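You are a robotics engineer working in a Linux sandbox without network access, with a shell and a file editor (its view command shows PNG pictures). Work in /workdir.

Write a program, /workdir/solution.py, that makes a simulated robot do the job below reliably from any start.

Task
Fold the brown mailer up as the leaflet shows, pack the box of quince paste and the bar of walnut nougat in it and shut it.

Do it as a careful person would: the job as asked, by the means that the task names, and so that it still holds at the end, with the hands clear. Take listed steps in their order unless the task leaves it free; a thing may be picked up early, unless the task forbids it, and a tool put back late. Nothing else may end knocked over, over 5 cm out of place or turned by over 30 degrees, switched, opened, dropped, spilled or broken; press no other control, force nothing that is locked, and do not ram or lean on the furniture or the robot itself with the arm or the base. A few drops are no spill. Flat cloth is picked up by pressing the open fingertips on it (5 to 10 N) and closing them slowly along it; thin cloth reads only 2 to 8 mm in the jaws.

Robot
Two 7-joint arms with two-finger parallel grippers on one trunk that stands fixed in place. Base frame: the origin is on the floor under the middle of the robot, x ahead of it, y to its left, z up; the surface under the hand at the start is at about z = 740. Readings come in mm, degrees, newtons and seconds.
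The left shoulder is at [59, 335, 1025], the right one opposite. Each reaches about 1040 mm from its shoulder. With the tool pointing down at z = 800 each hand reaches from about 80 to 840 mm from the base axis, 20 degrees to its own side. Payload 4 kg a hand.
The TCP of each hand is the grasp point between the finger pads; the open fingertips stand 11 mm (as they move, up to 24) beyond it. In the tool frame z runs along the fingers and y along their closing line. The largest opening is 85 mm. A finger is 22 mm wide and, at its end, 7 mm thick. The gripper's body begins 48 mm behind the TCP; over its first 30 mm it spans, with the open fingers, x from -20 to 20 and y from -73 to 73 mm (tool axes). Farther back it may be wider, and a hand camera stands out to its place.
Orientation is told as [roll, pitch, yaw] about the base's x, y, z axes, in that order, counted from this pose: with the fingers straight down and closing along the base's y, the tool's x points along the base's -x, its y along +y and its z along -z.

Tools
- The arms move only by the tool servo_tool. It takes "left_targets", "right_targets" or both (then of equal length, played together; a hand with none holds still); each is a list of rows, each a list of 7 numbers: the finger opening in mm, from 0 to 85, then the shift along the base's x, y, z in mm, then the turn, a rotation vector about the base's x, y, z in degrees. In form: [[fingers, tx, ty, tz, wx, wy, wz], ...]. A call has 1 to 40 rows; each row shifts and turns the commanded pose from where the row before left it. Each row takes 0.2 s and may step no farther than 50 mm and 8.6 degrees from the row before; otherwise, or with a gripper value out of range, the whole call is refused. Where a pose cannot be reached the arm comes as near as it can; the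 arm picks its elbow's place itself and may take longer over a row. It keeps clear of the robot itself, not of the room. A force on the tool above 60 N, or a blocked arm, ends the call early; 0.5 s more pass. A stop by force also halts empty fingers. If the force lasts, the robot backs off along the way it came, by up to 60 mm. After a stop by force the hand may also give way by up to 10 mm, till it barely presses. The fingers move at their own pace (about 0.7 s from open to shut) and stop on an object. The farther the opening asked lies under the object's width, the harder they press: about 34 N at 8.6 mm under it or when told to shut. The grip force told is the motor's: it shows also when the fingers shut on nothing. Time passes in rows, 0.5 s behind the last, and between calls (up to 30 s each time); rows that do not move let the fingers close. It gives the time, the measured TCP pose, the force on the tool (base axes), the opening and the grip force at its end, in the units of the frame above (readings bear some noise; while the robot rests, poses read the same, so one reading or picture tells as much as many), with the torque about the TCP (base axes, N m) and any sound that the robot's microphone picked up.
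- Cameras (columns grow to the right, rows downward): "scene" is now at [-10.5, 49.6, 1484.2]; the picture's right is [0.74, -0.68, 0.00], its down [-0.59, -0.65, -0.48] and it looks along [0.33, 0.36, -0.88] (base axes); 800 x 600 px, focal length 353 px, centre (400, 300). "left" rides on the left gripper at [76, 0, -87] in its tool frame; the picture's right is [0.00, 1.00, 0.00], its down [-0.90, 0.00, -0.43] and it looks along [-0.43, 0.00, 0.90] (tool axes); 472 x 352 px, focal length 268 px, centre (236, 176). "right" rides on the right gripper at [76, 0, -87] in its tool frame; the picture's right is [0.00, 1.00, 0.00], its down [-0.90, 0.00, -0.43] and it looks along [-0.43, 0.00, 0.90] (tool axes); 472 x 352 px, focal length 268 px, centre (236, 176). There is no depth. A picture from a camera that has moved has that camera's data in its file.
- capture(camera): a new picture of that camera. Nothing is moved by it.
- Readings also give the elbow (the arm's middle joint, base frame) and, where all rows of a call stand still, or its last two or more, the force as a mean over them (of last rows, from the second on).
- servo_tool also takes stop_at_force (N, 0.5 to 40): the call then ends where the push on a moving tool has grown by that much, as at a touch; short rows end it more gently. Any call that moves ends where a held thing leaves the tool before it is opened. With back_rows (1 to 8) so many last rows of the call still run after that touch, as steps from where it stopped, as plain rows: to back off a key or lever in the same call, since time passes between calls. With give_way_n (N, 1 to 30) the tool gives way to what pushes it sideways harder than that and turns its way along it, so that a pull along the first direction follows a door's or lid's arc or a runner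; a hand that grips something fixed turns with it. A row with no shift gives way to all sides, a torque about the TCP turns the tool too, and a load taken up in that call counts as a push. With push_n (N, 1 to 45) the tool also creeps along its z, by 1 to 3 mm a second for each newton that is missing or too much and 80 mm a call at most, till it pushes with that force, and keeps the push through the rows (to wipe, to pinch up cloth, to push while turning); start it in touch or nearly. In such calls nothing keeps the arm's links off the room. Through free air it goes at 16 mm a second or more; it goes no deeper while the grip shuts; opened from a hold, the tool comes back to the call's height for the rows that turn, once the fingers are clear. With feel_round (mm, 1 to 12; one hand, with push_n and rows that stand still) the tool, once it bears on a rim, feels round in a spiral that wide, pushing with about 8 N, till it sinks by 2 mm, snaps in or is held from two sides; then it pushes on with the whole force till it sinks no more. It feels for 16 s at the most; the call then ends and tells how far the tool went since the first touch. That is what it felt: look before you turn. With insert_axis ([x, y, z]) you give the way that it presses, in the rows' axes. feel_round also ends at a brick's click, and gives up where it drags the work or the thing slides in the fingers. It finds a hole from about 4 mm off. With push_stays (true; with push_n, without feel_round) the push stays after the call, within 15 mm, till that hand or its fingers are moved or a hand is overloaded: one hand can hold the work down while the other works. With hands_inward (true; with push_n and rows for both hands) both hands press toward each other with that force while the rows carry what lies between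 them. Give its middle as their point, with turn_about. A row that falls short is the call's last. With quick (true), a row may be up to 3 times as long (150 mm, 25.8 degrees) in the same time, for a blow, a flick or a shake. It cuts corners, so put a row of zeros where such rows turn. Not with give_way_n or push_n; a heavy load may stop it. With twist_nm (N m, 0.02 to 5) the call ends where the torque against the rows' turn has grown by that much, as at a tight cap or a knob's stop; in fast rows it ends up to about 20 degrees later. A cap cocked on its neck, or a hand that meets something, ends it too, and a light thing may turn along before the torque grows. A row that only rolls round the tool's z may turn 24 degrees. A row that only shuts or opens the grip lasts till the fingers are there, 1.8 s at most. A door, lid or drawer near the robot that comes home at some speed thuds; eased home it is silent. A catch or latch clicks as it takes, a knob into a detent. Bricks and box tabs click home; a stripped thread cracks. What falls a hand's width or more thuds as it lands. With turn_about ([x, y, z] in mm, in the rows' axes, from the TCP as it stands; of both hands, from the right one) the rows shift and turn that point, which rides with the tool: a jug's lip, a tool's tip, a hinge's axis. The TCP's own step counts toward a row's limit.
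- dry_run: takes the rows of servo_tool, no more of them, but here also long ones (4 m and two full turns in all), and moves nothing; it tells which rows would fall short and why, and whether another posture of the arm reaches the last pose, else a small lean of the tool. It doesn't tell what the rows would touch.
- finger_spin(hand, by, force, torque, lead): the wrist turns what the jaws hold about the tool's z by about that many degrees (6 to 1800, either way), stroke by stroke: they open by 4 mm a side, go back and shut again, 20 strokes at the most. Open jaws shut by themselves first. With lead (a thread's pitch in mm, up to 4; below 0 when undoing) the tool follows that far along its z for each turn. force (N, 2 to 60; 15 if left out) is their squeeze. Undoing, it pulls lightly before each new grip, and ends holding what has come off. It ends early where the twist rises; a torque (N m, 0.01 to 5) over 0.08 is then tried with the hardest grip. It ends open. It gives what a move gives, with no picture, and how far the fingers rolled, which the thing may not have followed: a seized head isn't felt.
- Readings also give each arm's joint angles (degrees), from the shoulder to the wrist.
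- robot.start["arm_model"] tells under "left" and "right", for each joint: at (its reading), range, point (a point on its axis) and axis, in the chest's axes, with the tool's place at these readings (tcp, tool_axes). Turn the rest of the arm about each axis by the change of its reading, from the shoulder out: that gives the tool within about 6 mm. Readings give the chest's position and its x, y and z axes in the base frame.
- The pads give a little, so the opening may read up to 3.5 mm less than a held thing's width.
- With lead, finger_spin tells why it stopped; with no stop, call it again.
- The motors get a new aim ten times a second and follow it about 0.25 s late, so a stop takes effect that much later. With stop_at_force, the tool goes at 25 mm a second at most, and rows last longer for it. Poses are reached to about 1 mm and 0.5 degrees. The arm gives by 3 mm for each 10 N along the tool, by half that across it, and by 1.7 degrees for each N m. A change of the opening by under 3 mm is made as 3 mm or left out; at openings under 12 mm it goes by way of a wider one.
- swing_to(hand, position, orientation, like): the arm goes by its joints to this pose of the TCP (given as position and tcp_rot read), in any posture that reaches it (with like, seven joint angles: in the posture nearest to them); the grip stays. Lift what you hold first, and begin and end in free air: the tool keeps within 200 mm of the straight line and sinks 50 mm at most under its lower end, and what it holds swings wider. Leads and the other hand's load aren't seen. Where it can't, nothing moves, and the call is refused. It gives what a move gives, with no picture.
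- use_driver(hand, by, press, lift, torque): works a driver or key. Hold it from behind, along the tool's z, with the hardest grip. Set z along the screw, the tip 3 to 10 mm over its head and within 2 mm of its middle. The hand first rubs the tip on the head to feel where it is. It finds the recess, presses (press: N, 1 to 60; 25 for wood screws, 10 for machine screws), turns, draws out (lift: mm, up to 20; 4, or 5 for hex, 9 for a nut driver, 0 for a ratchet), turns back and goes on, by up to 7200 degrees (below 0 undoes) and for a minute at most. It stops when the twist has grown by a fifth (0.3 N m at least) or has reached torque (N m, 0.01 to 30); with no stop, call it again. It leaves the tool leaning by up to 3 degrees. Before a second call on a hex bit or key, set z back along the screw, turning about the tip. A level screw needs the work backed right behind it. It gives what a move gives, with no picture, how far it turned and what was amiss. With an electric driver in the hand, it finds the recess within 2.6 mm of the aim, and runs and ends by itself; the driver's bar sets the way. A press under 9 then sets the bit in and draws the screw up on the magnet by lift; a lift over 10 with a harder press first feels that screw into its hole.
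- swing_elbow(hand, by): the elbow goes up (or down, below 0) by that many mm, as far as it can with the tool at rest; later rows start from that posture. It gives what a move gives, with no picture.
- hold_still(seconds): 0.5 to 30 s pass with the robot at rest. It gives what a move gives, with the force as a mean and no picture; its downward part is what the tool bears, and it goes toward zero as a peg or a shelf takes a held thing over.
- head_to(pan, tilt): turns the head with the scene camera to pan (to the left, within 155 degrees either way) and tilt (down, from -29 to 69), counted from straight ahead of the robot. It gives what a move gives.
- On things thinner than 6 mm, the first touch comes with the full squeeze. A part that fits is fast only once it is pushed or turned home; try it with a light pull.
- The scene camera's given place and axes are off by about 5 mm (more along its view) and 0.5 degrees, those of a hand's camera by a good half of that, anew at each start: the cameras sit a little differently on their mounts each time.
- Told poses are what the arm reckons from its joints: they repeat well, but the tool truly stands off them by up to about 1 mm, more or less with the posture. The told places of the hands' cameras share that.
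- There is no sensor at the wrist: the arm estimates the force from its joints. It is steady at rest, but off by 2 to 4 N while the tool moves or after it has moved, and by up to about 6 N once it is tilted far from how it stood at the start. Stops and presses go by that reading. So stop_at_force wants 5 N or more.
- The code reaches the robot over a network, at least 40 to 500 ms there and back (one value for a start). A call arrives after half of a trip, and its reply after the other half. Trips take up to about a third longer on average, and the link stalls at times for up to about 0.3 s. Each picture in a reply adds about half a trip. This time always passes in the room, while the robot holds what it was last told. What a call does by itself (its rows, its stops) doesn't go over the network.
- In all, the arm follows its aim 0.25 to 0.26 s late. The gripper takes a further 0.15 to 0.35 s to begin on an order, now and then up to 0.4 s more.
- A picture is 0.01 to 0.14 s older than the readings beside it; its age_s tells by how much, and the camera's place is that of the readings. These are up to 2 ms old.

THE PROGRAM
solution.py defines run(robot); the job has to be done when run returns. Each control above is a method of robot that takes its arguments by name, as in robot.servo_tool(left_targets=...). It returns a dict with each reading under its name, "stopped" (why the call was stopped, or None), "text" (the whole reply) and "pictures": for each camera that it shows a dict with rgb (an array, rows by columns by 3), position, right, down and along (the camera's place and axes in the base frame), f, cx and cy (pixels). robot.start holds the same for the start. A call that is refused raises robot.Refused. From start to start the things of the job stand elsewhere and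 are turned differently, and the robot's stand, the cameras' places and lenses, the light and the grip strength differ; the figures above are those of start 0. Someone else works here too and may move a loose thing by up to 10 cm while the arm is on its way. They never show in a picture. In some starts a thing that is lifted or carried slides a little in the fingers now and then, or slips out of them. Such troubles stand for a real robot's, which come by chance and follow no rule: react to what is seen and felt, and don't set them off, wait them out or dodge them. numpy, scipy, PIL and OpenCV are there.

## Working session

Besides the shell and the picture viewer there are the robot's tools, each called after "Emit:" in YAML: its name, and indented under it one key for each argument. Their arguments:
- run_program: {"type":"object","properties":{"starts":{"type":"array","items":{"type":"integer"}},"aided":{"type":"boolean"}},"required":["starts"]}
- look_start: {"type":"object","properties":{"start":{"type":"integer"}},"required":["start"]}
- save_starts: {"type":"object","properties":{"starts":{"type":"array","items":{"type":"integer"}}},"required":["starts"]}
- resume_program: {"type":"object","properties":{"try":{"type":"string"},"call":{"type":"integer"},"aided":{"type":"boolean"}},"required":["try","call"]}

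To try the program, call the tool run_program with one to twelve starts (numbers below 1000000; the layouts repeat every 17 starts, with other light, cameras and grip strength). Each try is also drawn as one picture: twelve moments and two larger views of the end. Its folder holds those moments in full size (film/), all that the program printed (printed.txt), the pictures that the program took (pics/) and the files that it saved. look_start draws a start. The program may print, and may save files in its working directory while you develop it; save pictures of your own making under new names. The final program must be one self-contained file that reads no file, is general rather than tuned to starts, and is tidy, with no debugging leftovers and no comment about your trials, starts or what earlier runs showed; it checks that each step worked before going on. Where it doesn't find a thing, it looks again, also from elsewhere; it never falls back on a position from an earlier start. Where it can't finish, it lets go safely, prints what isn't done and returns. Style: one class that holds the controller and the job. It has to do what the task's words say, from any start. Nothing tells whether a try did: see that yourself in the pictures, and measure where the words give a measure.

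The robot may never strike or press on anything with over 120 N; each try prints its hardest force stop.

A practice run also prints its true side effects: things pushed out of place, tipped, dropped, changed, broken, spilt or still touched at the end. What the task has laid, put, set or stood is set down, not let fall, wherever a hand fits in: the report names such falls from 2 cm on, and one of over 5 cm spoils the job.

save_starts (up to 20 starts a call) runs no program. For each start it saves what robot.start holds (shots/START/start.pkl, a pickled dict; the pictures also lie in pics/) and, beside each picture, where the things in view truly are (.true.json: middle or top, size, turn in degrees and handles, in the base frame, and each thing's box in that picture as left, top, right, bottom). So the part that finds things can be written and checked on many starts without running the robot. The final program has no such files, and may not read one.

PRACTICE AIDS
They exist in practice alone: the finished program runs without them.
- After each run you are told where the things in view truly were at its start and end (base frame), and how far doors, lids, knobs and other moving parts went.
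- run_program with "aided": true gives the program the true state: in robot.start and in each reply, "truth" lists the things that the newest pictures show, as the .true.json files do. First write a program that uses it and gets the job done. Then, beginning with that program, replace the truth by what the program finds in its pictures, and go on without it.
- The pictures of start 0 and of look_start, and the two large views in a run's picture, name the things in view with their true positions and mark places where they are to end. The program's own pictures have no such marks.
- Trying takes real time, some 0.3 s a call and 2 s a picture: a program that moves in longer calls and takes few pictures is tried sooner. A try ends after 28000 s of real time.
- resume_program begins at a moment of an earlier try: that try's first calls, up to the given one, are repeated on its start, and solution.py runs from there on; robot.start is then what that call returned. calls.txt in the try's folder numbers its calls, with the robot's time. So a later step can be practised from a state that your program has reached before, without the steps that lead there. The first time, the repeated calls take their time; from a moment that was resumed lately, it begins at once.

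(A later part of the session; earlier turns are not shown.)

```bash
cd /workdir && ls && wc -l src/*.py && cat src/p0.py src/p1.py
```

```text
__pycache__
ends.py
ex
film.py
firsts.py
geo.py
last
last.sh
lib.py
maps.py
mk
mkfinal
mont.py
mv.sh
off.py
pics
runs
shots
solution.py
src
src_103
src_v1
start0
steps.py
sub.py
util.py
v1.py
v2.py
v3.py
w1.py
w10.py
w11.py
w12.py
w13.py
w14.py
w15.py
w16.py
w17.py
w18.py
w19.py
w2.py
w20.py
w21.py
w22.py
w23.py
w3.py
w30.py
w31.py
w32.py
w33.py
w4.py
w5.py
w6.py
w7.py
w8.py
w9.py
   63 src/dbg.py
  214 src/p0.py
  208 src/p1.py
  243 src/p2.py
  150 src/p3.py
  314 src/p4.py
  259 src/p5.py
   43 src/p6.py
 1494 total
"""Folds the mailer, packs the quince paste and the nougat in it, and shuts it.

Lengths are in mm, angles in degrees, forces in N. The mailer's frame has its origin on the
table under the middle of the mailer's floor, with X toward the lid and Y to the left.
A "place" is (x, y, heading) of a thing on the table, in the base frame.
"""
from contextlib import suppress
from itertools import product

import cv2
import numpy as np
from scipy.optimize import least_squares
from scipy.spatial.transform import Rotation

LEFT, RIGHT = 'left', 'right'
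SIGN = {LEFT: 1, RIGHT: -1}
OTHER = {LEFT: RIGHT, RIGHT: LEFT}
TABLE = 740.0
DOWN = np.diag([-1.0, 1.0, -1.0])
ARM_REACH = 716  # from shoulder to wrist, with a little to spare
WRIST_TO_TCP = 310
ARM_STIFFNESS = 2.5  # N per mm at the most, pressing down
YAW_ALONG = {LEFT: -360, RIGHT: 0}  # jaws close along Y, camera toward the robot
YAW_ACROSS = {LEFT: -270, RIGHT: -90}  # jaws close along X, camera toward the other hand
ELBOW = {LEFT: 45, RIGHT: 15}  # how far it is swivelled outward
ELBOW_OUT = {LEFT: (-35, 55, -45, 90, 40, 55, 0), RIGHT: (35, 45, -30, 80, 25, 60, 0)}

# Entries of a hand's pose vector, see pose().
YAW, GAP, GRIP = 3, 6, 9

TRAY, QUINCE, NOUGAT = 'tray', 'box of quince paste', 'bar of walnut nougat'
SIZE = {TRAY: (240, 140, 12), QUINCE: (75, 50, 19), NOUGAT: (100, 32, 18)}
TRAY_FLOOR = 4
# How a sweet is taken: its size between the jaws, their opening, the hand's yaw against the
# sweet's length, and how far the sweet's middle lies from the jaws.
GRASP = {QUINCE: (75, 85, -270, 0), NOUGAT: (32, 52, -180, -18)}
# Where it is set down in the box, with the yaw and the lean that keep the hand off the walls.
BERTH = {QUINCE: ((27, 8), -360, (-8, 0)), NOUGAT: ((-22, -22), -270, (15, 0))}
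CARD = 3
LID_HINGE = np.array([57.6, 66.4])  # X and height, once the walls are up
LID_LENGTH = 109.7
OPEN_LID = {'lid': range(-45, 0, 8)}  # the angles at which it may come to rest
WORK_AREA = (450, 170)  # on the table, within easy reach of both hands
FARTHEST_BLANK = 410  # beyond this x the left arm is too stretched to lift the lid's edge
FARTHEST_TRAY = 792
CLEAR = 270  # fingertips this high pass over the standing lid
CARD_TINT = 0.06  # how much yellower than the table the card looks, see tint()

PLAN_STEP = 4  # a grid over the table, for searching and for finding room
PLAN = np.dstack(np.meshgrid(np.arange(40, 1240, PLAN_STEP), np.arange(-800, 1280, PLAN_STEP)))


def vec(*values):
    return np.array(values, float)


def unit(angle):
    return vec(np.cos(np.radians(angle)), np.sin(np.radians(angle)))


def bearing(direction):
    return np.degrees(np.arctan2(direction[1], direction[0]))


def wrap(angle, period=360):
    return (angle + period / 2) % period - period / 2


def turn(*rotation_vector):
    return Rotation.from_rotvec(rotation_vector, degrees=True).as_matrix()


def chain(lengths, bends):
    """End of a row of hinged panels, seen along the hinges."""
    return sum(length * unit(angle) for length, angle in zip(lengths, np.cumsum(bends)))


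def on_table(place, points):
    """Base-frame coordinates of points given in the frame of a place."""
    return np.asarray(points, float) @ turn(0, 0, place[2]).T + (place[0], place[1], TABLE)


def pose(point, yaw, lean=(0, 0), gap=0, offset=(0, 0), grip=None):
    """A hand's pose as a vector that can be interpolated.

    point lies level with the fingertips, offset (tool x, y) from their middle. lean is the
    way and the angle by which the wrist leans. gap is the opening that the fingers will
    have, grip the opening that is asked for.
    """
    return vec(*point, yaw, *lean, gap, *offset, gap if grip is None else grip)


RIGHT_PARK = pose((330, -480, TABLE + 310), -70)
LEFT_PARK = pose((450, 600, TABLE + 340), -90)


def raised(q, height):
    return q + np.eye(len(q))[2] * height


def jaws(q, gap, grip=None):
    q = q.copy()
    q[GAP], q[GRIP] = gap, gap if grip is None else grip
    return q


def tip_in_tool(q):
    """The pose's point in the tool frame: the fingertips advance as they close."""
    return vec(q[7], q[8], np.sqrt(57 ** 2 - (q[GAP] / 2 - 5.5) ** 2) - 32.6)


def tool_frame(q):
    axes = turn(-q[5], q[4], 0) @ turn(0, 0, q[YAW]) @ DOWN
    return q[:3] - axes @ tip_in_tool(q), axes


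def lean_and_yaw(rotation):
    """Splits a rotation of the upright hand into a yaw and a following lean."""
    wrist = rotation[:, 2]
    lean = unit(bearing(wrist)) * np.degrees(np.arccos(np.clip(wrist[2], -1, 1)))
    return lean, bearing((turn(lean[1], -lean[0], 0) @ rotation)[:, 0])


def rectangle(x0, x1, y0, y1):
    return [(x0, y0), (x1, y0), (x1, y1), (x0, y1)]


def prism(outline, bottom, top):
    return np.array([(x, y, z) for x, y in outline for z in (bottom, top)], float)


def block(name, place, floor=0):
    length, width, height = SIZE[name]
    outline = rectangle(-length / 2, length / 2, -width / 2, width / 2)
    return on_table(place, prism(outline, floor, floor + height))


def on_lid(lid, along, tuck=0, down=0, out=0):
    """(X, height) of a point along the lid, down the tuck flap and out from their face."""
    return LID_HINGE + chain((along, down, out), (90 + lid, tuck, -90))


def flat_blank():
    """The flaps of the blank: name -> (parent, point of the hinge, way out, outline)."""
    tuck = [(231.3, 78), (270, 78), (284, 72), (290, 58)]
    ear = [(59, 90), (119, 90), (119, 108), (112, 130), (100, 142), (59, 142)]
    wing = [(124, 82), (132, 101), (148, 119), (168, 133), (186, 139), (203, 135), (212, 120),
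            (222, 82)]
    flaps = {
        'front wall': ('floor', (-56.5, 0), 180, rectangle(-121, -56.5, -90, 90)),
        'back wall': ('floor', (56.6, 0), 0, rectangle(56.6, 121.6, -90, 90)),
        'lid': ('back wall', (121.6, 0), 0, rectangle(121.6, 231.3, -82, 82)),
        'tuck flap': ('lid', (231.3, 0), 0, tuck + [(x, -y) for x, y in tuck]),
    }
    for side, sign in SIGN.items():
        for name, parent, hinge, outline in (
                ('front ear', 'front wall', 90, [(-x, y) for x, y in ear]),
                ('back ear', 'back wall', 90, ear),
                ('lid wing', 'lid', 82, wing),
                ('outer wall', 'floor', 93.2, rectangle(-57, 57, 93.2, 158.3)),
                ('wall top', f'{side} outer wall', 158.3, rectangle(-57, 57, 158.3, 165.2)),
                ('inner wall', f'{side} wall top', 165.2, rectangle(-54, 54, 165.2, 228))):
            flaps[f'{side} {name}'] = (parent, (0, sign * hinge), sign * 90,
                                       [(x, sign * y) for x, y in outline])
    return flaps


FLAPS = flat_blank()
BOX_INSIDE = prism(rectangle(-55, 55, -85, 85), CARD, 45)


def mailer_panels(place, bends):
    """Corner points of every panel, with the hinges bent as given."""
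    moves = {'floor': (np.eye(3), np.zeros(3))}
    panels = [prism(rectangle(-56.5, 56.6, -93.2, 93.2), 0, CARD)]
    for name, (parent, hinge, way, outline) in FLAPS.items():
        rotation, shift = moves[parent]
        bend, pivot = turn(*unit(way - 90) * bends[name], 0), vec(*hinge, CARD / 2)
        moves[name] = rotation @ bend, shift + rotation @ (pivot - bend @ pivot)
        panels.append(prism(outline, 0, CARD) @ moves[name][0].T + moves[name][1])
    return [on_table(place, panel) for panel in panels]


def smooth(image, sigma):
    return cv2.GaussianBlur(image.astype(np.float32), (0, 0), sigma)


def grown(mask, pixels):
    """A mask widened by so many pixels, or narrowed where that is below 0."""
    disc = cv2.getStructuringElement(cv2.MORPH_ELLIPSE, (2 * abs(pixels) + 1,) * 2)
    return (cv2.dilate if pixels > 0 else cv2.erode)(mask.astype(np.uint8), disc) > 0


def framed(mask, frame):
    """Those patches of a mask that the other mask borders for a good part."""
    count, patches = cv2.connectedComponents(mask.astype(np.uint8))
    beside = cv2.dilate(patches.astype(np.float32), np.ones((7, 7))).astype(int)[~mask]
    return mask & (np.bincount(beside, frame[~mask] - 0.25, count) > 0)[patches]


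def painted(size, point_sets):
    """The union of the convex hulls of sets of (column, row) points, with soft edges."""
    canvas = np.zeros((2 * size[0], 2 * size[1]), np.uint8)
    for points in point_sets:
        hull = cv2.convexHull(np.round(np.clip(2 * points + 0.5, -9e3, 9e3) * 16).astype(np.int32))
        cv2.fillConvexPoly(canvas, hull, 255, shift=4)
    return cv2.resize(canvas, size[::-1], interpolation=cv2.INTER_AREA).astype(np.float32) / 255


def plan_mask(bodies):
    """What the bodies cover on the plan of the table."""
    return painted(PLAN.shape[:2], [(body[:, :2] - PLAN[0, 0]) / PLAN_STEP for body in bodies])


class MailerJob:
    """The controller of both arms, their cameras, and the job."""

    def __init__(self, robot):
        self.robot = robot
        self.reading = robot.start
        self.arm_model = robot.start.get('arm_model')
        self.clicked = False
        self.carrying = False
        self.aim = {hand: pose((0, 0, 0), 0, gap=85) for hand in SIGN}
        for hand in SIGN:
            self.sync(hand)
        self.camera_error = np.zeros(6)
        self.place = np.zeros(3)
        self.bends = dict.fromkeys(FLAPS, 0.0)
        self.things = {}
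        self.tray_home = None

    # ------------------------------------------------------------------ arms

    def call(self, control, **arguments):
        reply = getattr(self.robot, control)(**arguments)
        self.reading = {**self.reading, **reply}
        self.clicked |= any(line.startswith('heard') and 'click' in line
                            for line in reply['text'].splitlines())
        return reply

    def gap(self, hand):
        return self.reading[hand + '_finger_gap']

    def force(self, hand):
        return vec(*self.reading[hand + '_force'])

    def measured(self, hand):
        """Where the hand is, in the terms of the pose that it was last sent to."""
        q = self.aim[hand].copy()
        rotation = Rotation.from_euler('xyz', self.reading[hand + '_tcp_rot'],
                                       degrees=True).as_matrix()
        q[4:6], yaw = lean_and_yaw(rotation)
        q[YAW] += wrap(yaw - q[YAW])
        q[:3] = self.reading[hand + '_position'] + rotation @ DOWN @ tip_in_tool(q)
        return q

    def sync(self, hand):
        self.aim[hand] = self.measured(hand)

    def rows(self, hand, poses, mm, degrees, jaw):
        """Servo rows through the poses. With jaw, the opening changes along the way."""
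        rows, start = [], self.aim[hand]
        for end in poses:
            frames = [tool_frame(q) for q in np.linspace(start, end, 5)]
            count = abs(end[GRIP] - start[GRIP]) / jaw if jaw else 1
            for (p0, axes0), (p1, axes1) in zip(frames, frames[1:]):
                angle = np.degrees(Rotation.from_matrix(axes1 @ axes0.T).magnitude())
                count = max(count, 1, 4 * np.linalg.norm(p1 - p0) / mm, 4 * angle / degrees)
            steps = np.linspace(start, end, int(np.ceil(count - 1e-6)) + 1)
            for q0, q1 in zip(steps, steps[1:]):
                (p0, axes0), (p1, axes1) = tool_frame(q0), tool_frame(q1)
                spin = Rotation.from_matrix(axes1 @ axes0.T).as_rotvec(degrees=True)
                opening = np.clip((q1 if jaw else end)[GRIP], 0, 85)
                rows.append(vec(opening, *(p1 - p0), *spin).tolist())
            start = end
        return rows

    def move(self, hand, *poses, mm=42, degrees=8, jaw=0, **options):
        """Moves a hand through the poses. With stop_at_force, tells whether it was free to."""
        rows = self.rows(hand, poses, mm, degrees, jaw)
        for first in range(0, len(rows), 40):
            reply = self.call('servo_tool', **{hand + '_targets': rows[first:first + 40]},
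                              **options)
            if reply['stopped']:
                break
        self.aim[hand] = poses[-1].copy()
        if reply['stopped'] or 'out of reach' in reply['text'] or 'push_n' in options:
            self.sync(hand)
        if not reply['stopped']:
            if np.linalg.norm(self.aim[hand][:3] - poses[-1][:3]) > 25:
                raise RuntimeError(f'the {hand} hand did not end at {poses[-1][:3].round()}')
            return True
        self.sync(OTHER[hand])
        if 'left the tool' in reply['stopped'] and not self.carrying:
            nearest = np.argmin([np.linalg.norm(q[:3] - self.aim[hand][:3]) for q in poses])
            return self.move(hand, *poses[nearest:], mm=mm, degrees=degrees, jaw=jaw, **options)
        if 'stop_at_force' not in options:
            raise RuntimeError(reply['stopped'])
        return False

    def set_jaws(self, hand, gap, grip=None):
        q = jaws(self.aim[hand], gap, grip)
        self.move(hand, q, q, q)

    def press(self, hand, force):
        """Presses along the tool, and keeps the push until this hand moves again."""
        self.move(hand, *[self.aim[hand]] * 5, push_n=force, push_stays=True)

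    def rise(self, hand, height):
        """Straight up, to at least this height over the table or as far as the arm reaches."""
        self.sync(hand)
        q = self.aim[hand]
        self.move(hand, raised(q, max(0, min(TABLE + height - q[2], self.headroom(hand, q)))))
        self.sync(hand)

    def shoulder(self, hand):
        return self.arm_points(hand, self.reading[hand + '_joint angles'])[0][1]

    def headroom(self, hand, q):
        """How much higher than this pose the arm reaches; below 0 if it does not reach it."""
        position, axes = tool_frame(q)
        wrist = position - WRIST_TO_TCP * axes[:, 2] - self.shoulder(hand)
        spare = ARM_REACH ** 2 - wrist[:2] @ wrist[:2]
        return np.sqrt(spare) - wrist[2] if spare > 0 else -1

    def travel(self, hand, q, clear=CLEAR, elbow=None):
        """Goes to a pose: first up, then across at a height that clears things, then down.

        For a wide turn, or to set the elbow, the arm goes across by its joints.
        """
        self.sync(hand)
        now = self.aim[hand]
        top = max(now[2], q[2], TABLE + clear)
        up, over = (raised(end, np.clip(self.headroom(hand, end), 0, top - end[2]))
                    for end in (now, q))
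        if elbow is None and abs(q[YAW] - now[YAW]) < 60:
            self.move(hand, up, over, q)
            return
        if up[2] > now[2] + 10:
            self.move(hand, up)
        self.swing(hand, over, ELBOW[hand] if elbow is None else elbow)
        self.move(hand, over, q)

    def park_right(self):
        """Takes the right hand out to its own side."""
        if self.aim[RIGHT][1] > RIGHT_PARK[1] + 10:
            self.rise(RIGHT, 130)
            self.move(RIGHT, self.aim[RIGHT] - np.eye(10)[1] * 150)
            self.travel(RIGHT, RIGHT_PARK, 0)

    def let_go(self, hand, gap):
        """Eases off a push, opens the jaws if they hold something, and lifts the hand."""
        self.sync(hand)
        for _ in range(3):
            if self.force(hand)[2] > 6:
                self.move(hand, raised(self.aim[hand], self.force(hand)[2] / ARM_STIFFNESS))
        if 1 < self.gap(hand) < gap:
            self.set_jaws(hand, gap)
        self.rise(hand, 150)

    def withdraw(self):
        """Takes both hands off the work, whatever they were doing."""
        if self.carrying:
            self.set_down()
        for hand in SIGN:
            self.let_go(hand, 60)
        self.rise(LEFT, CLEAR)
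        self.park_right()

    def arm_points(self, hand, joints):
        """Points on the joints' axes and the TCP, and the tool's axes, in the base frame."""
        model = self.arm_model[hand]
        rotation, shift, points = np.eye(3), np.zeros(3), []
        for angle, at, point, axis in zip(joints, model['at'], model['point'], model['axis']):
            points.append(rotation @ point + shift)
            step = turn(*vec(*axis) * (angle - at))
            rotation, shift = rotation @ step, shift + rotation @ (point - step @ point)
        points.append(rotation @ model['tcp'] + shift)
        chest = np.transpose(self.reading['chest axes'])
        return (points @ chest.T + self.reading['chest position'],
                chest @ rotation @ np.transpose(model['tool_axes']))

    def posture(self, hand, q, elbow):
        """Joint angles for a pose, with the elbow swivelled outward by the given angle."""
        position, axes = tool_frame(q)

        def miss(joints):
            points, tool = self.arm_points(hand, joints)
            reach, upper_arm = points[5] - points[1], points[3] - points[1]
            out = np.cross((0, 0, 1), reach)
            top = np.cross(reach, out) / np.linalg.norm(reach)
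            swivel = SIGN[hand] * bearing((upper_arm @ top, upper_arm @ out))
            twist = Rotation.from_matrix(tool @ axes.T).as_rotvec(degrees=True)
            return np.r_[points[7] - position, 5 * twist, (swivel - elbow) / 2]

        seeds = [vec(*ELBOW_OUT[hand][:6], roll) for roll in range(-180, 180, 45)]
        seed = min(seeds, key=lambda joints: abs(miss(joints)[3:6]).sum())
        bounds = (-170, 0, -170, 2, -170, 0, -360), (170, 126, 170, 145, 170, 117, 360)
        return wrap(least_squares(miss, seed, bounds=bounds).x)

    def swing(self, hand, q, elbow):
        """Goes to a pose in free air by the joints, if the robot finds a way for that."""
        position, axes = tool_frame(q)
        orientation = Rotation.from_matrix(axes @ DOWN).as_euler('xyz', degrees=True)
        with suppress(self.robot.Refused):
            self.call('swing_to', hand=hand, position=position.tolist(),
                      orientation=orientation.tolist(), like=self.posture(hand, q, elbow).tolist())
            self.aim[hand] = jaws(q, self.aim[hand][GAP])
            self.sync(hand)

    def at(self, point, yaw, lean=(0, 0), gap=0, offset=(0, 0), grip=None, place=None):
        """A pose given in the mailer's frame, or in that of another place."""
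        place = self.place if place is None else place
        lean = turn(0, 0, place[2])[:2, :2] @ lean
        return pose(on_table(place, point), yaw + place[2], lean, gap, offset, grip)

    def tilted(self, point, yaw, tilt, side, gap=0, offset=(0, 0), grip=None):
        """Like at(), with the wrist leant by side toward +Y and then by tilt toward -X."""
        lean, twist = lean_and_yaw(turn(0, -tilt, 0) @ turn(-side, 0, 0))
        return self.at(point, yaw + twist, lean, gap, offset, grip)
```

```bash
cd /workdir && cat src/p2.py
```

```text
    # ------------------------------------------------------------------ cameras

    def view(self, camera):
        """A new picture, with its colours as (red, yellow, light, hue) against the table's."""
        view = dict(self.call('capture', camera=camera)['pictures'][camera], camera=camera)
        r, g, b = smooth(view['rgb'], 0.8).transpose(2, 0, 1) + 2
        hue = (g ** 0.5 - b ** 0.5) / np.maximum(r ** 0.5 - b ** 0.5, 0.3)
        colour = np.array([np.log(r / g), np.log(g / b), np.log(g), hue])
        wood = (colour[0] > 0.15) & (colour[0] < 0.45) & (colour[1] < 0.75)
        wood &= self.silhouette(view, mailer_panels(self.place, self.bends)) == 0
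        if wood.mean() < 0.01:
            raise RuntimeError(f'the {camera} camera shows no table')
        wood &= g > 0.65 * np.percentile(g[wood], 90)
        wood &= hue < np.percentile(hue[wood], 20) + CARD_TINT / 2
        view['colour'] = colour - np.median(colour[:, wood], axis=1)[:, None, None]
        return view

    def pixels(self, view, points, error=None):
        """Where points show in a view. error is how the left camera sits off its mount."""
        local = (points - view['position']) @ np.transpose([view[axis] for axis in
                                                            ('right', 'down', 'along')])
        if view['camera'] == LEFT:
            error = self.camera_error if error is None else error
            local = (local - error[:3]) @ turn(*error[3:])
        spread = view['f'] * local[..., :2] / np.maximum(local[..., 2:], 1)
        return spread + (view['cx'] - 0.5, view['cy'] - 0.5)

    def silhouette(self, view, bodies, error=None):
        return painted(view['rgb'].shape[:2], [self.pixels(view, body, error) for body in bodies])

    def on_plan(self, view, image, height=0):
        """An image of a view, laid onto the plan at a height over the table."""
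        grid = self.pixels(view, np.dstack([PLAN, np.full(PLAN.shape[:2], TABLE + height)]))
        return cv2.remap(image.astype(np.float32), grid.astype(np.float32), None, cv2.INTER_LINEAR)

    def box_inside(self, view):
        return self.silhouette(view, [on_table(self.place, BOX_INSIDE)]) > 0

    def tint(self, view):
        """How card-like each pixel is, whatever its shade, and where that can be told."""
        red, yellow, light, hue = view['colour']
        wood = (abs(red) < 0.11) & (yellow > -0.14) & (yellow < 0.35) & (light > -0.65)
        shaded_card = (yellow > 0.15) & (yellow < 0.75) & (yellow > 1.5 * red) & (light > -2.4)
        paper = (red + yellow < -0.33) & (light > -0.35) & ~self.box_inside(view)
        paper = grown(grown(grown(paper, 1), -7), 6)
        return hue * ~paper, grown(grown(grown(wood | shaded_card | paper, 1), -1), -2)

    def card_clue(self, view, bodies):
        """1 for card and 0 for table around the expected bodies, and where that is known."""
        tint, known = self.tint(view)
        expected = smooth(self.silhouette(view, bodies), 1.2)
        known &= smooth(expected, 16) > 0.002
        if known.sum() < 500:
            return tint, known * 0
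        rows, columns = np.indices(tint.shape) / 300
        terms = np.dstack([expected, rows ** 0, rows, columns, rows ** 2, rows * columns,
                           columns ** 2])
        used = known
        for _ in range(3):
            factors = np.linalg.lstsq(terms[used], tint[used], rcond=None)[0]
            used = known & (abs(smooth((tint - terms @ factors) * known, 2)) < CARD_TINT / 2)
        contrast = np.clip(factors[0], 0.7 * CARD_TINT, 1.5 * CARD_TINT)
        return np.clip((tint - terms[..., 1:] @ factors[1:]) / contrast, -0.5, 1.5), known

    def thing_clue(self, view, name):
        """1 where the tray or a sweet shows and 0 beside it, and where that is known."""
        red, yellow, light, _ = view['colour']
        orange = (red > 0.16) & (yellow + light / 2 > 0.1) & (light > -1.2)
        robot = grown((red < -0.07) & (light < -1.2), 2)
        if name == TRAY:
            known = ~grown((red < -0.11) | orange, 1) & ~robot
            return np.clip((-0.25 - light) / 0.45, 0, 1), known
        shade = self.box_inside(view)
        robot = grown(grown(robot & ~shade, -4), 12)
        white = (red + yellow < np.where(shade, -0.05, -0.18)) & (light + shade > -0.45) & ~robot
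        orange |= shade & (red + yellow > 1.05) & (light > -2)
        label = framed(grown(grown(white, 2), -2) & ~orange, orange)
        if name == QUINCE:
            return np.maximum(orange, 2.0 * label), ~robot & (orange | ~grown(white | label, 2))
        return grown(grown(white & ~label, 4), -4) * 1.0, ~robot

    def fit(self, views, clue, model, start, spread, step):
        """The values for which the model's silhouettes agree best with the views.

        model gives bodies and a camera error for the values. spread is how far from start
        they are expected, step a change that moves an edge by about a pixel.
        """
        values, start = vec(*start), vec(*start)
        for blur in (6, 3, 1.5):
            clues = [clue(view, model(values)[0]) for view in views]

            def miss(v):
                bodies, error = model(v)
                parts = [smooth(known * (self.silhouette(view, bodies, error) - evidence), blur)
                         for view, (evidence, known) in zip(views, clues)]
                return np.concatenate([part[::2, ::2].ravel() * blur ** 0.5 for part in parts]
                                      + [(v - start) / spread])

            for _ in range(4):
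                now = miss(values)
                slopes = np.transpose([miss(values + d) - miss(values - d) for d in np.diag(step)])
                change = 2 * np.linalg.solve(slopes.T @ slopes, slopes.T @ now)
                values = values - np.clip(change, -3 * blur, 3 * blur) * step
                if abs(change).max() < 0.1 * blur:
                    break
        return values

    @staticmethod
    def search(evidence, bodies_at, headings):
        """The place on the plan where a shape stands out most from its surroundings."""
        best = (-np.inf, None)
        middle = PLAN[PLAN.shape[0] // 2, PLAN.shape[1] // 2]
        for heading in headings:
            shape = plan_mask(bodies_at((*middle, heading)))
            ring = grown(shape > 0.5, 5) & (shape < 0.1)
            score = cv2.filter2D(evidence, -1, shape / shape.sum() - ring / np.float32(ring.sum()),
                                 borderType=cv2.BORDER_CONSTANT)
            spot = np.unravel_index(score.argmax(), score.shape)
            if score[spot] > best[0]:
                best = score[spot], vec(*PLAN[spot], heading)
        return best

    def find_blank(self, view):
        """The place of the flat blank in a view of the whole table, or None."""
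        tint, known = self.tint(view)
        evidence = self.on_plan(view, np.clip(tint / CARD_TINT, -0.5, 1.5) * known)
        score, place = self.search(evidence, lambda place: mailer_panels(place, self.bends),
                                   range(-180, 180, 6))
        self.note('blank', score)
        return place if score > 0.4 else None

    def find_thing(self, view, name):
        """The place of the tray, or of a sweet near the tray or the mailer, or None."""
        evidence, known = self.thing_clue(view, name)
        if name == TRAY:
            floor, seen = 0, self.on_plan(view, known * (2 * evidence - 1), SIZE[name][2])
        else:
            distance = np.minimum(*[np.linalg.norm(PLAN - place[:2], axis=2)
                                    for place in (self.place, self.things[TRAY])])
            floor, seen = TRAY_FLOOR, self.on_plan(view, evidence, TRAY_FLOOR + SIZE[name][2])
            seen = np.where(self.on_top & (distance < 260), seen, 0.5)
        score, place = self.search(seen, lambda place: [block(name, place)], range(0, 180, 10))
        self.note(name, score)
        if score < {TRAY: 0.9, QUINCE: 0.9, NOUGAT: 0.65}[name]:
            return None
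        return self.fit([view], lambda *_: (evidence, known),
                        lambda place: ([block(name, place, floor)], None),
                        place, (20, 20, 15), (0.8, 0.8, 1))

    def fit_mailer(self, views, hinges=(), calibrate=False):
        """Updates the mailer's place and the named hinges, or the left camera's error."""
        def model(values):
            bends = {**self.bends, **dict(zip(hinges, values[3:]))}
            return mailer_panels(values[:3], bends), values[3:] if calibrate else None

        if calibrate:
            rest = self.camera_error, [3] * 3 + [0.35] * 3, [1] * 3 + [0.2] * 3
        else:
            rest = [self.bends[name] for name in hinges], [2] * len(hinges), [1.5] * len(hinges)
        values = self.fit(views, self.card_clue, model, np.r_[self.place, rest[0]],
                          np.r_[30, 30, 10, rest[1]], np.r_[1, 1, 0.4, rest[2]])
        self.place = values[:3]
        self.bends.update(zip(hinges, values[3:]))
        if calibrate:
            self.camera_error = values[3:]

    def look(self, point, yaw, height):
        """A view of a point on the table, with the left fingertips this high over it."""
        point = vec(*point[:2], TABLE)
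        offset = vec(*unit(yaw) * (50 - 0.25 * height), height)
        for angle in range(0, 45, 3):
            lean = angle * unit(bearing(self.shoulder(LEFT) - point))
            q = pose(point + turn(-lean[1], lean[0], 0) @ offset, yaw, lean, 85)
            if self.headroom(LEFT, q) > 0:
                break
        self.travel(LEFT, q)
        return self.view(LEFT)

    def check_mailer(self, choices, loose=(), point=(20, 0), yaw=-270, height=280):
        """Looks at the mailer, and measures its place and the angles of some hinges.

        choices gives, for hinges that were worked on, angles that they may have been left at.
        The loose ones are known to within a few degrees.
        """
        view = self.look(on_table(self.place, (*point, 0)), yaw + self.place[2], height)
        tint, known = self.tint(view)
        evidence = np.clip(tint / CARD_TINT, -0.5, 1.5)

        def outline(place, angles=()):
            bends = {**self.bends, **dict(zip(choices, angles))}
            return self.silhouette(view, mailer_panels(place, bends))

        def match(*state):
            return (known * outline(*state) * (evidence - 0.5)).sum()

        for _ in range(3):
            angles = max(product(*choices.values()), key=lambda angles: match(self.place, angles))
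            self.bends.update(zip(choices, angles))
            bare_table = np.average(evidence < 0.3, weights=known * outline(self.place) + 1e-9)
            self.note('bare', bare_table)
            if bare_table < 0.15:
                break
            for step, count in ((40, 3), (15, 1), (6, 1)):  # it was pushed aside
                shifts = np.arange(-count, count + 1) * step
                nearby = self.place + list(product(shifts, shifts, (-step / 4, 0, step / 4)))
                self.place = max(nearby, key=match)
        self.fit_mailer([view], [*choices, *loose])
        self.note('check', [*choices, *loose])
        return view

    def survey(self):
        """Finds the blank, the tray and what stands on the table, with the arms aside."""
        self.travel(RIGHT, RIGHT_PARK, elbow=ELBOW[RIGHT])
        self.travel(LEFT, LEFT_PARK, elbow=ELBOW[LEFT])
        for pan, tilt in ((22, 55), (45, 50), (-5, 50), (22, 35)):
            self.call('head_to', pan=pan, tilt=tilt)
            view = self.view('scene')
            blank, tray = self.find_blank(view), self.find_thing(view, TRAY)
            if blank is not None and tray is not None:
                break
        else:
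            raise RuntimeError('the blank and the tray were not both found')
        self.place, self.things[TRAY] = blank, tray
        self.fit_mailer([view])
        known = grown(plan_mask(mailer_panels(self.place, self.bends) + [block(TRAY, tray)]) > 0, 3)
        standing = (smooth(self.on_plan(view, view['colour'][0]), 1) < -0.14) & ~known
        self.blocked = grown(grown(standing, 8), -8)

    def find_table_edges(self):
        """Looks for the table's front and right edges: straight steps down in brightness."""
        def edge(axis):
            step = np.roll(light, -2, 1 - axis) - np.roll(light, 2, 1 - axis) > 0.25
            band = ~tray & (abs(PLAN[..., 1 - axis] - WORK_AREA[1 - axis] - 20) < 140)
            straight = (band * (step - 0.7)).sum(axis, keepdims=True) > 0
            return PLAN[..., axis].max(where=straight & (PLAN[..., axis] < WORK_AREA[axis] - 80),
                                       initial=PLAN[0, 0, axis]) - 1.5 * PLAN_STEP

        view = self.look(WORK_AREA, -90, 340)
        light = self.on_plan(view, view['colour'][0] + view['colour'][2])
        tray = grown(plan_mask([block(TRAY, self.things[TRAY])]) > 0, 6)
        self.front_edge, self.right_edge = edge(0), edge(1)
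        self.on_top = (PLAN > (self.front_edge, self.right_edge)).all(2)
```

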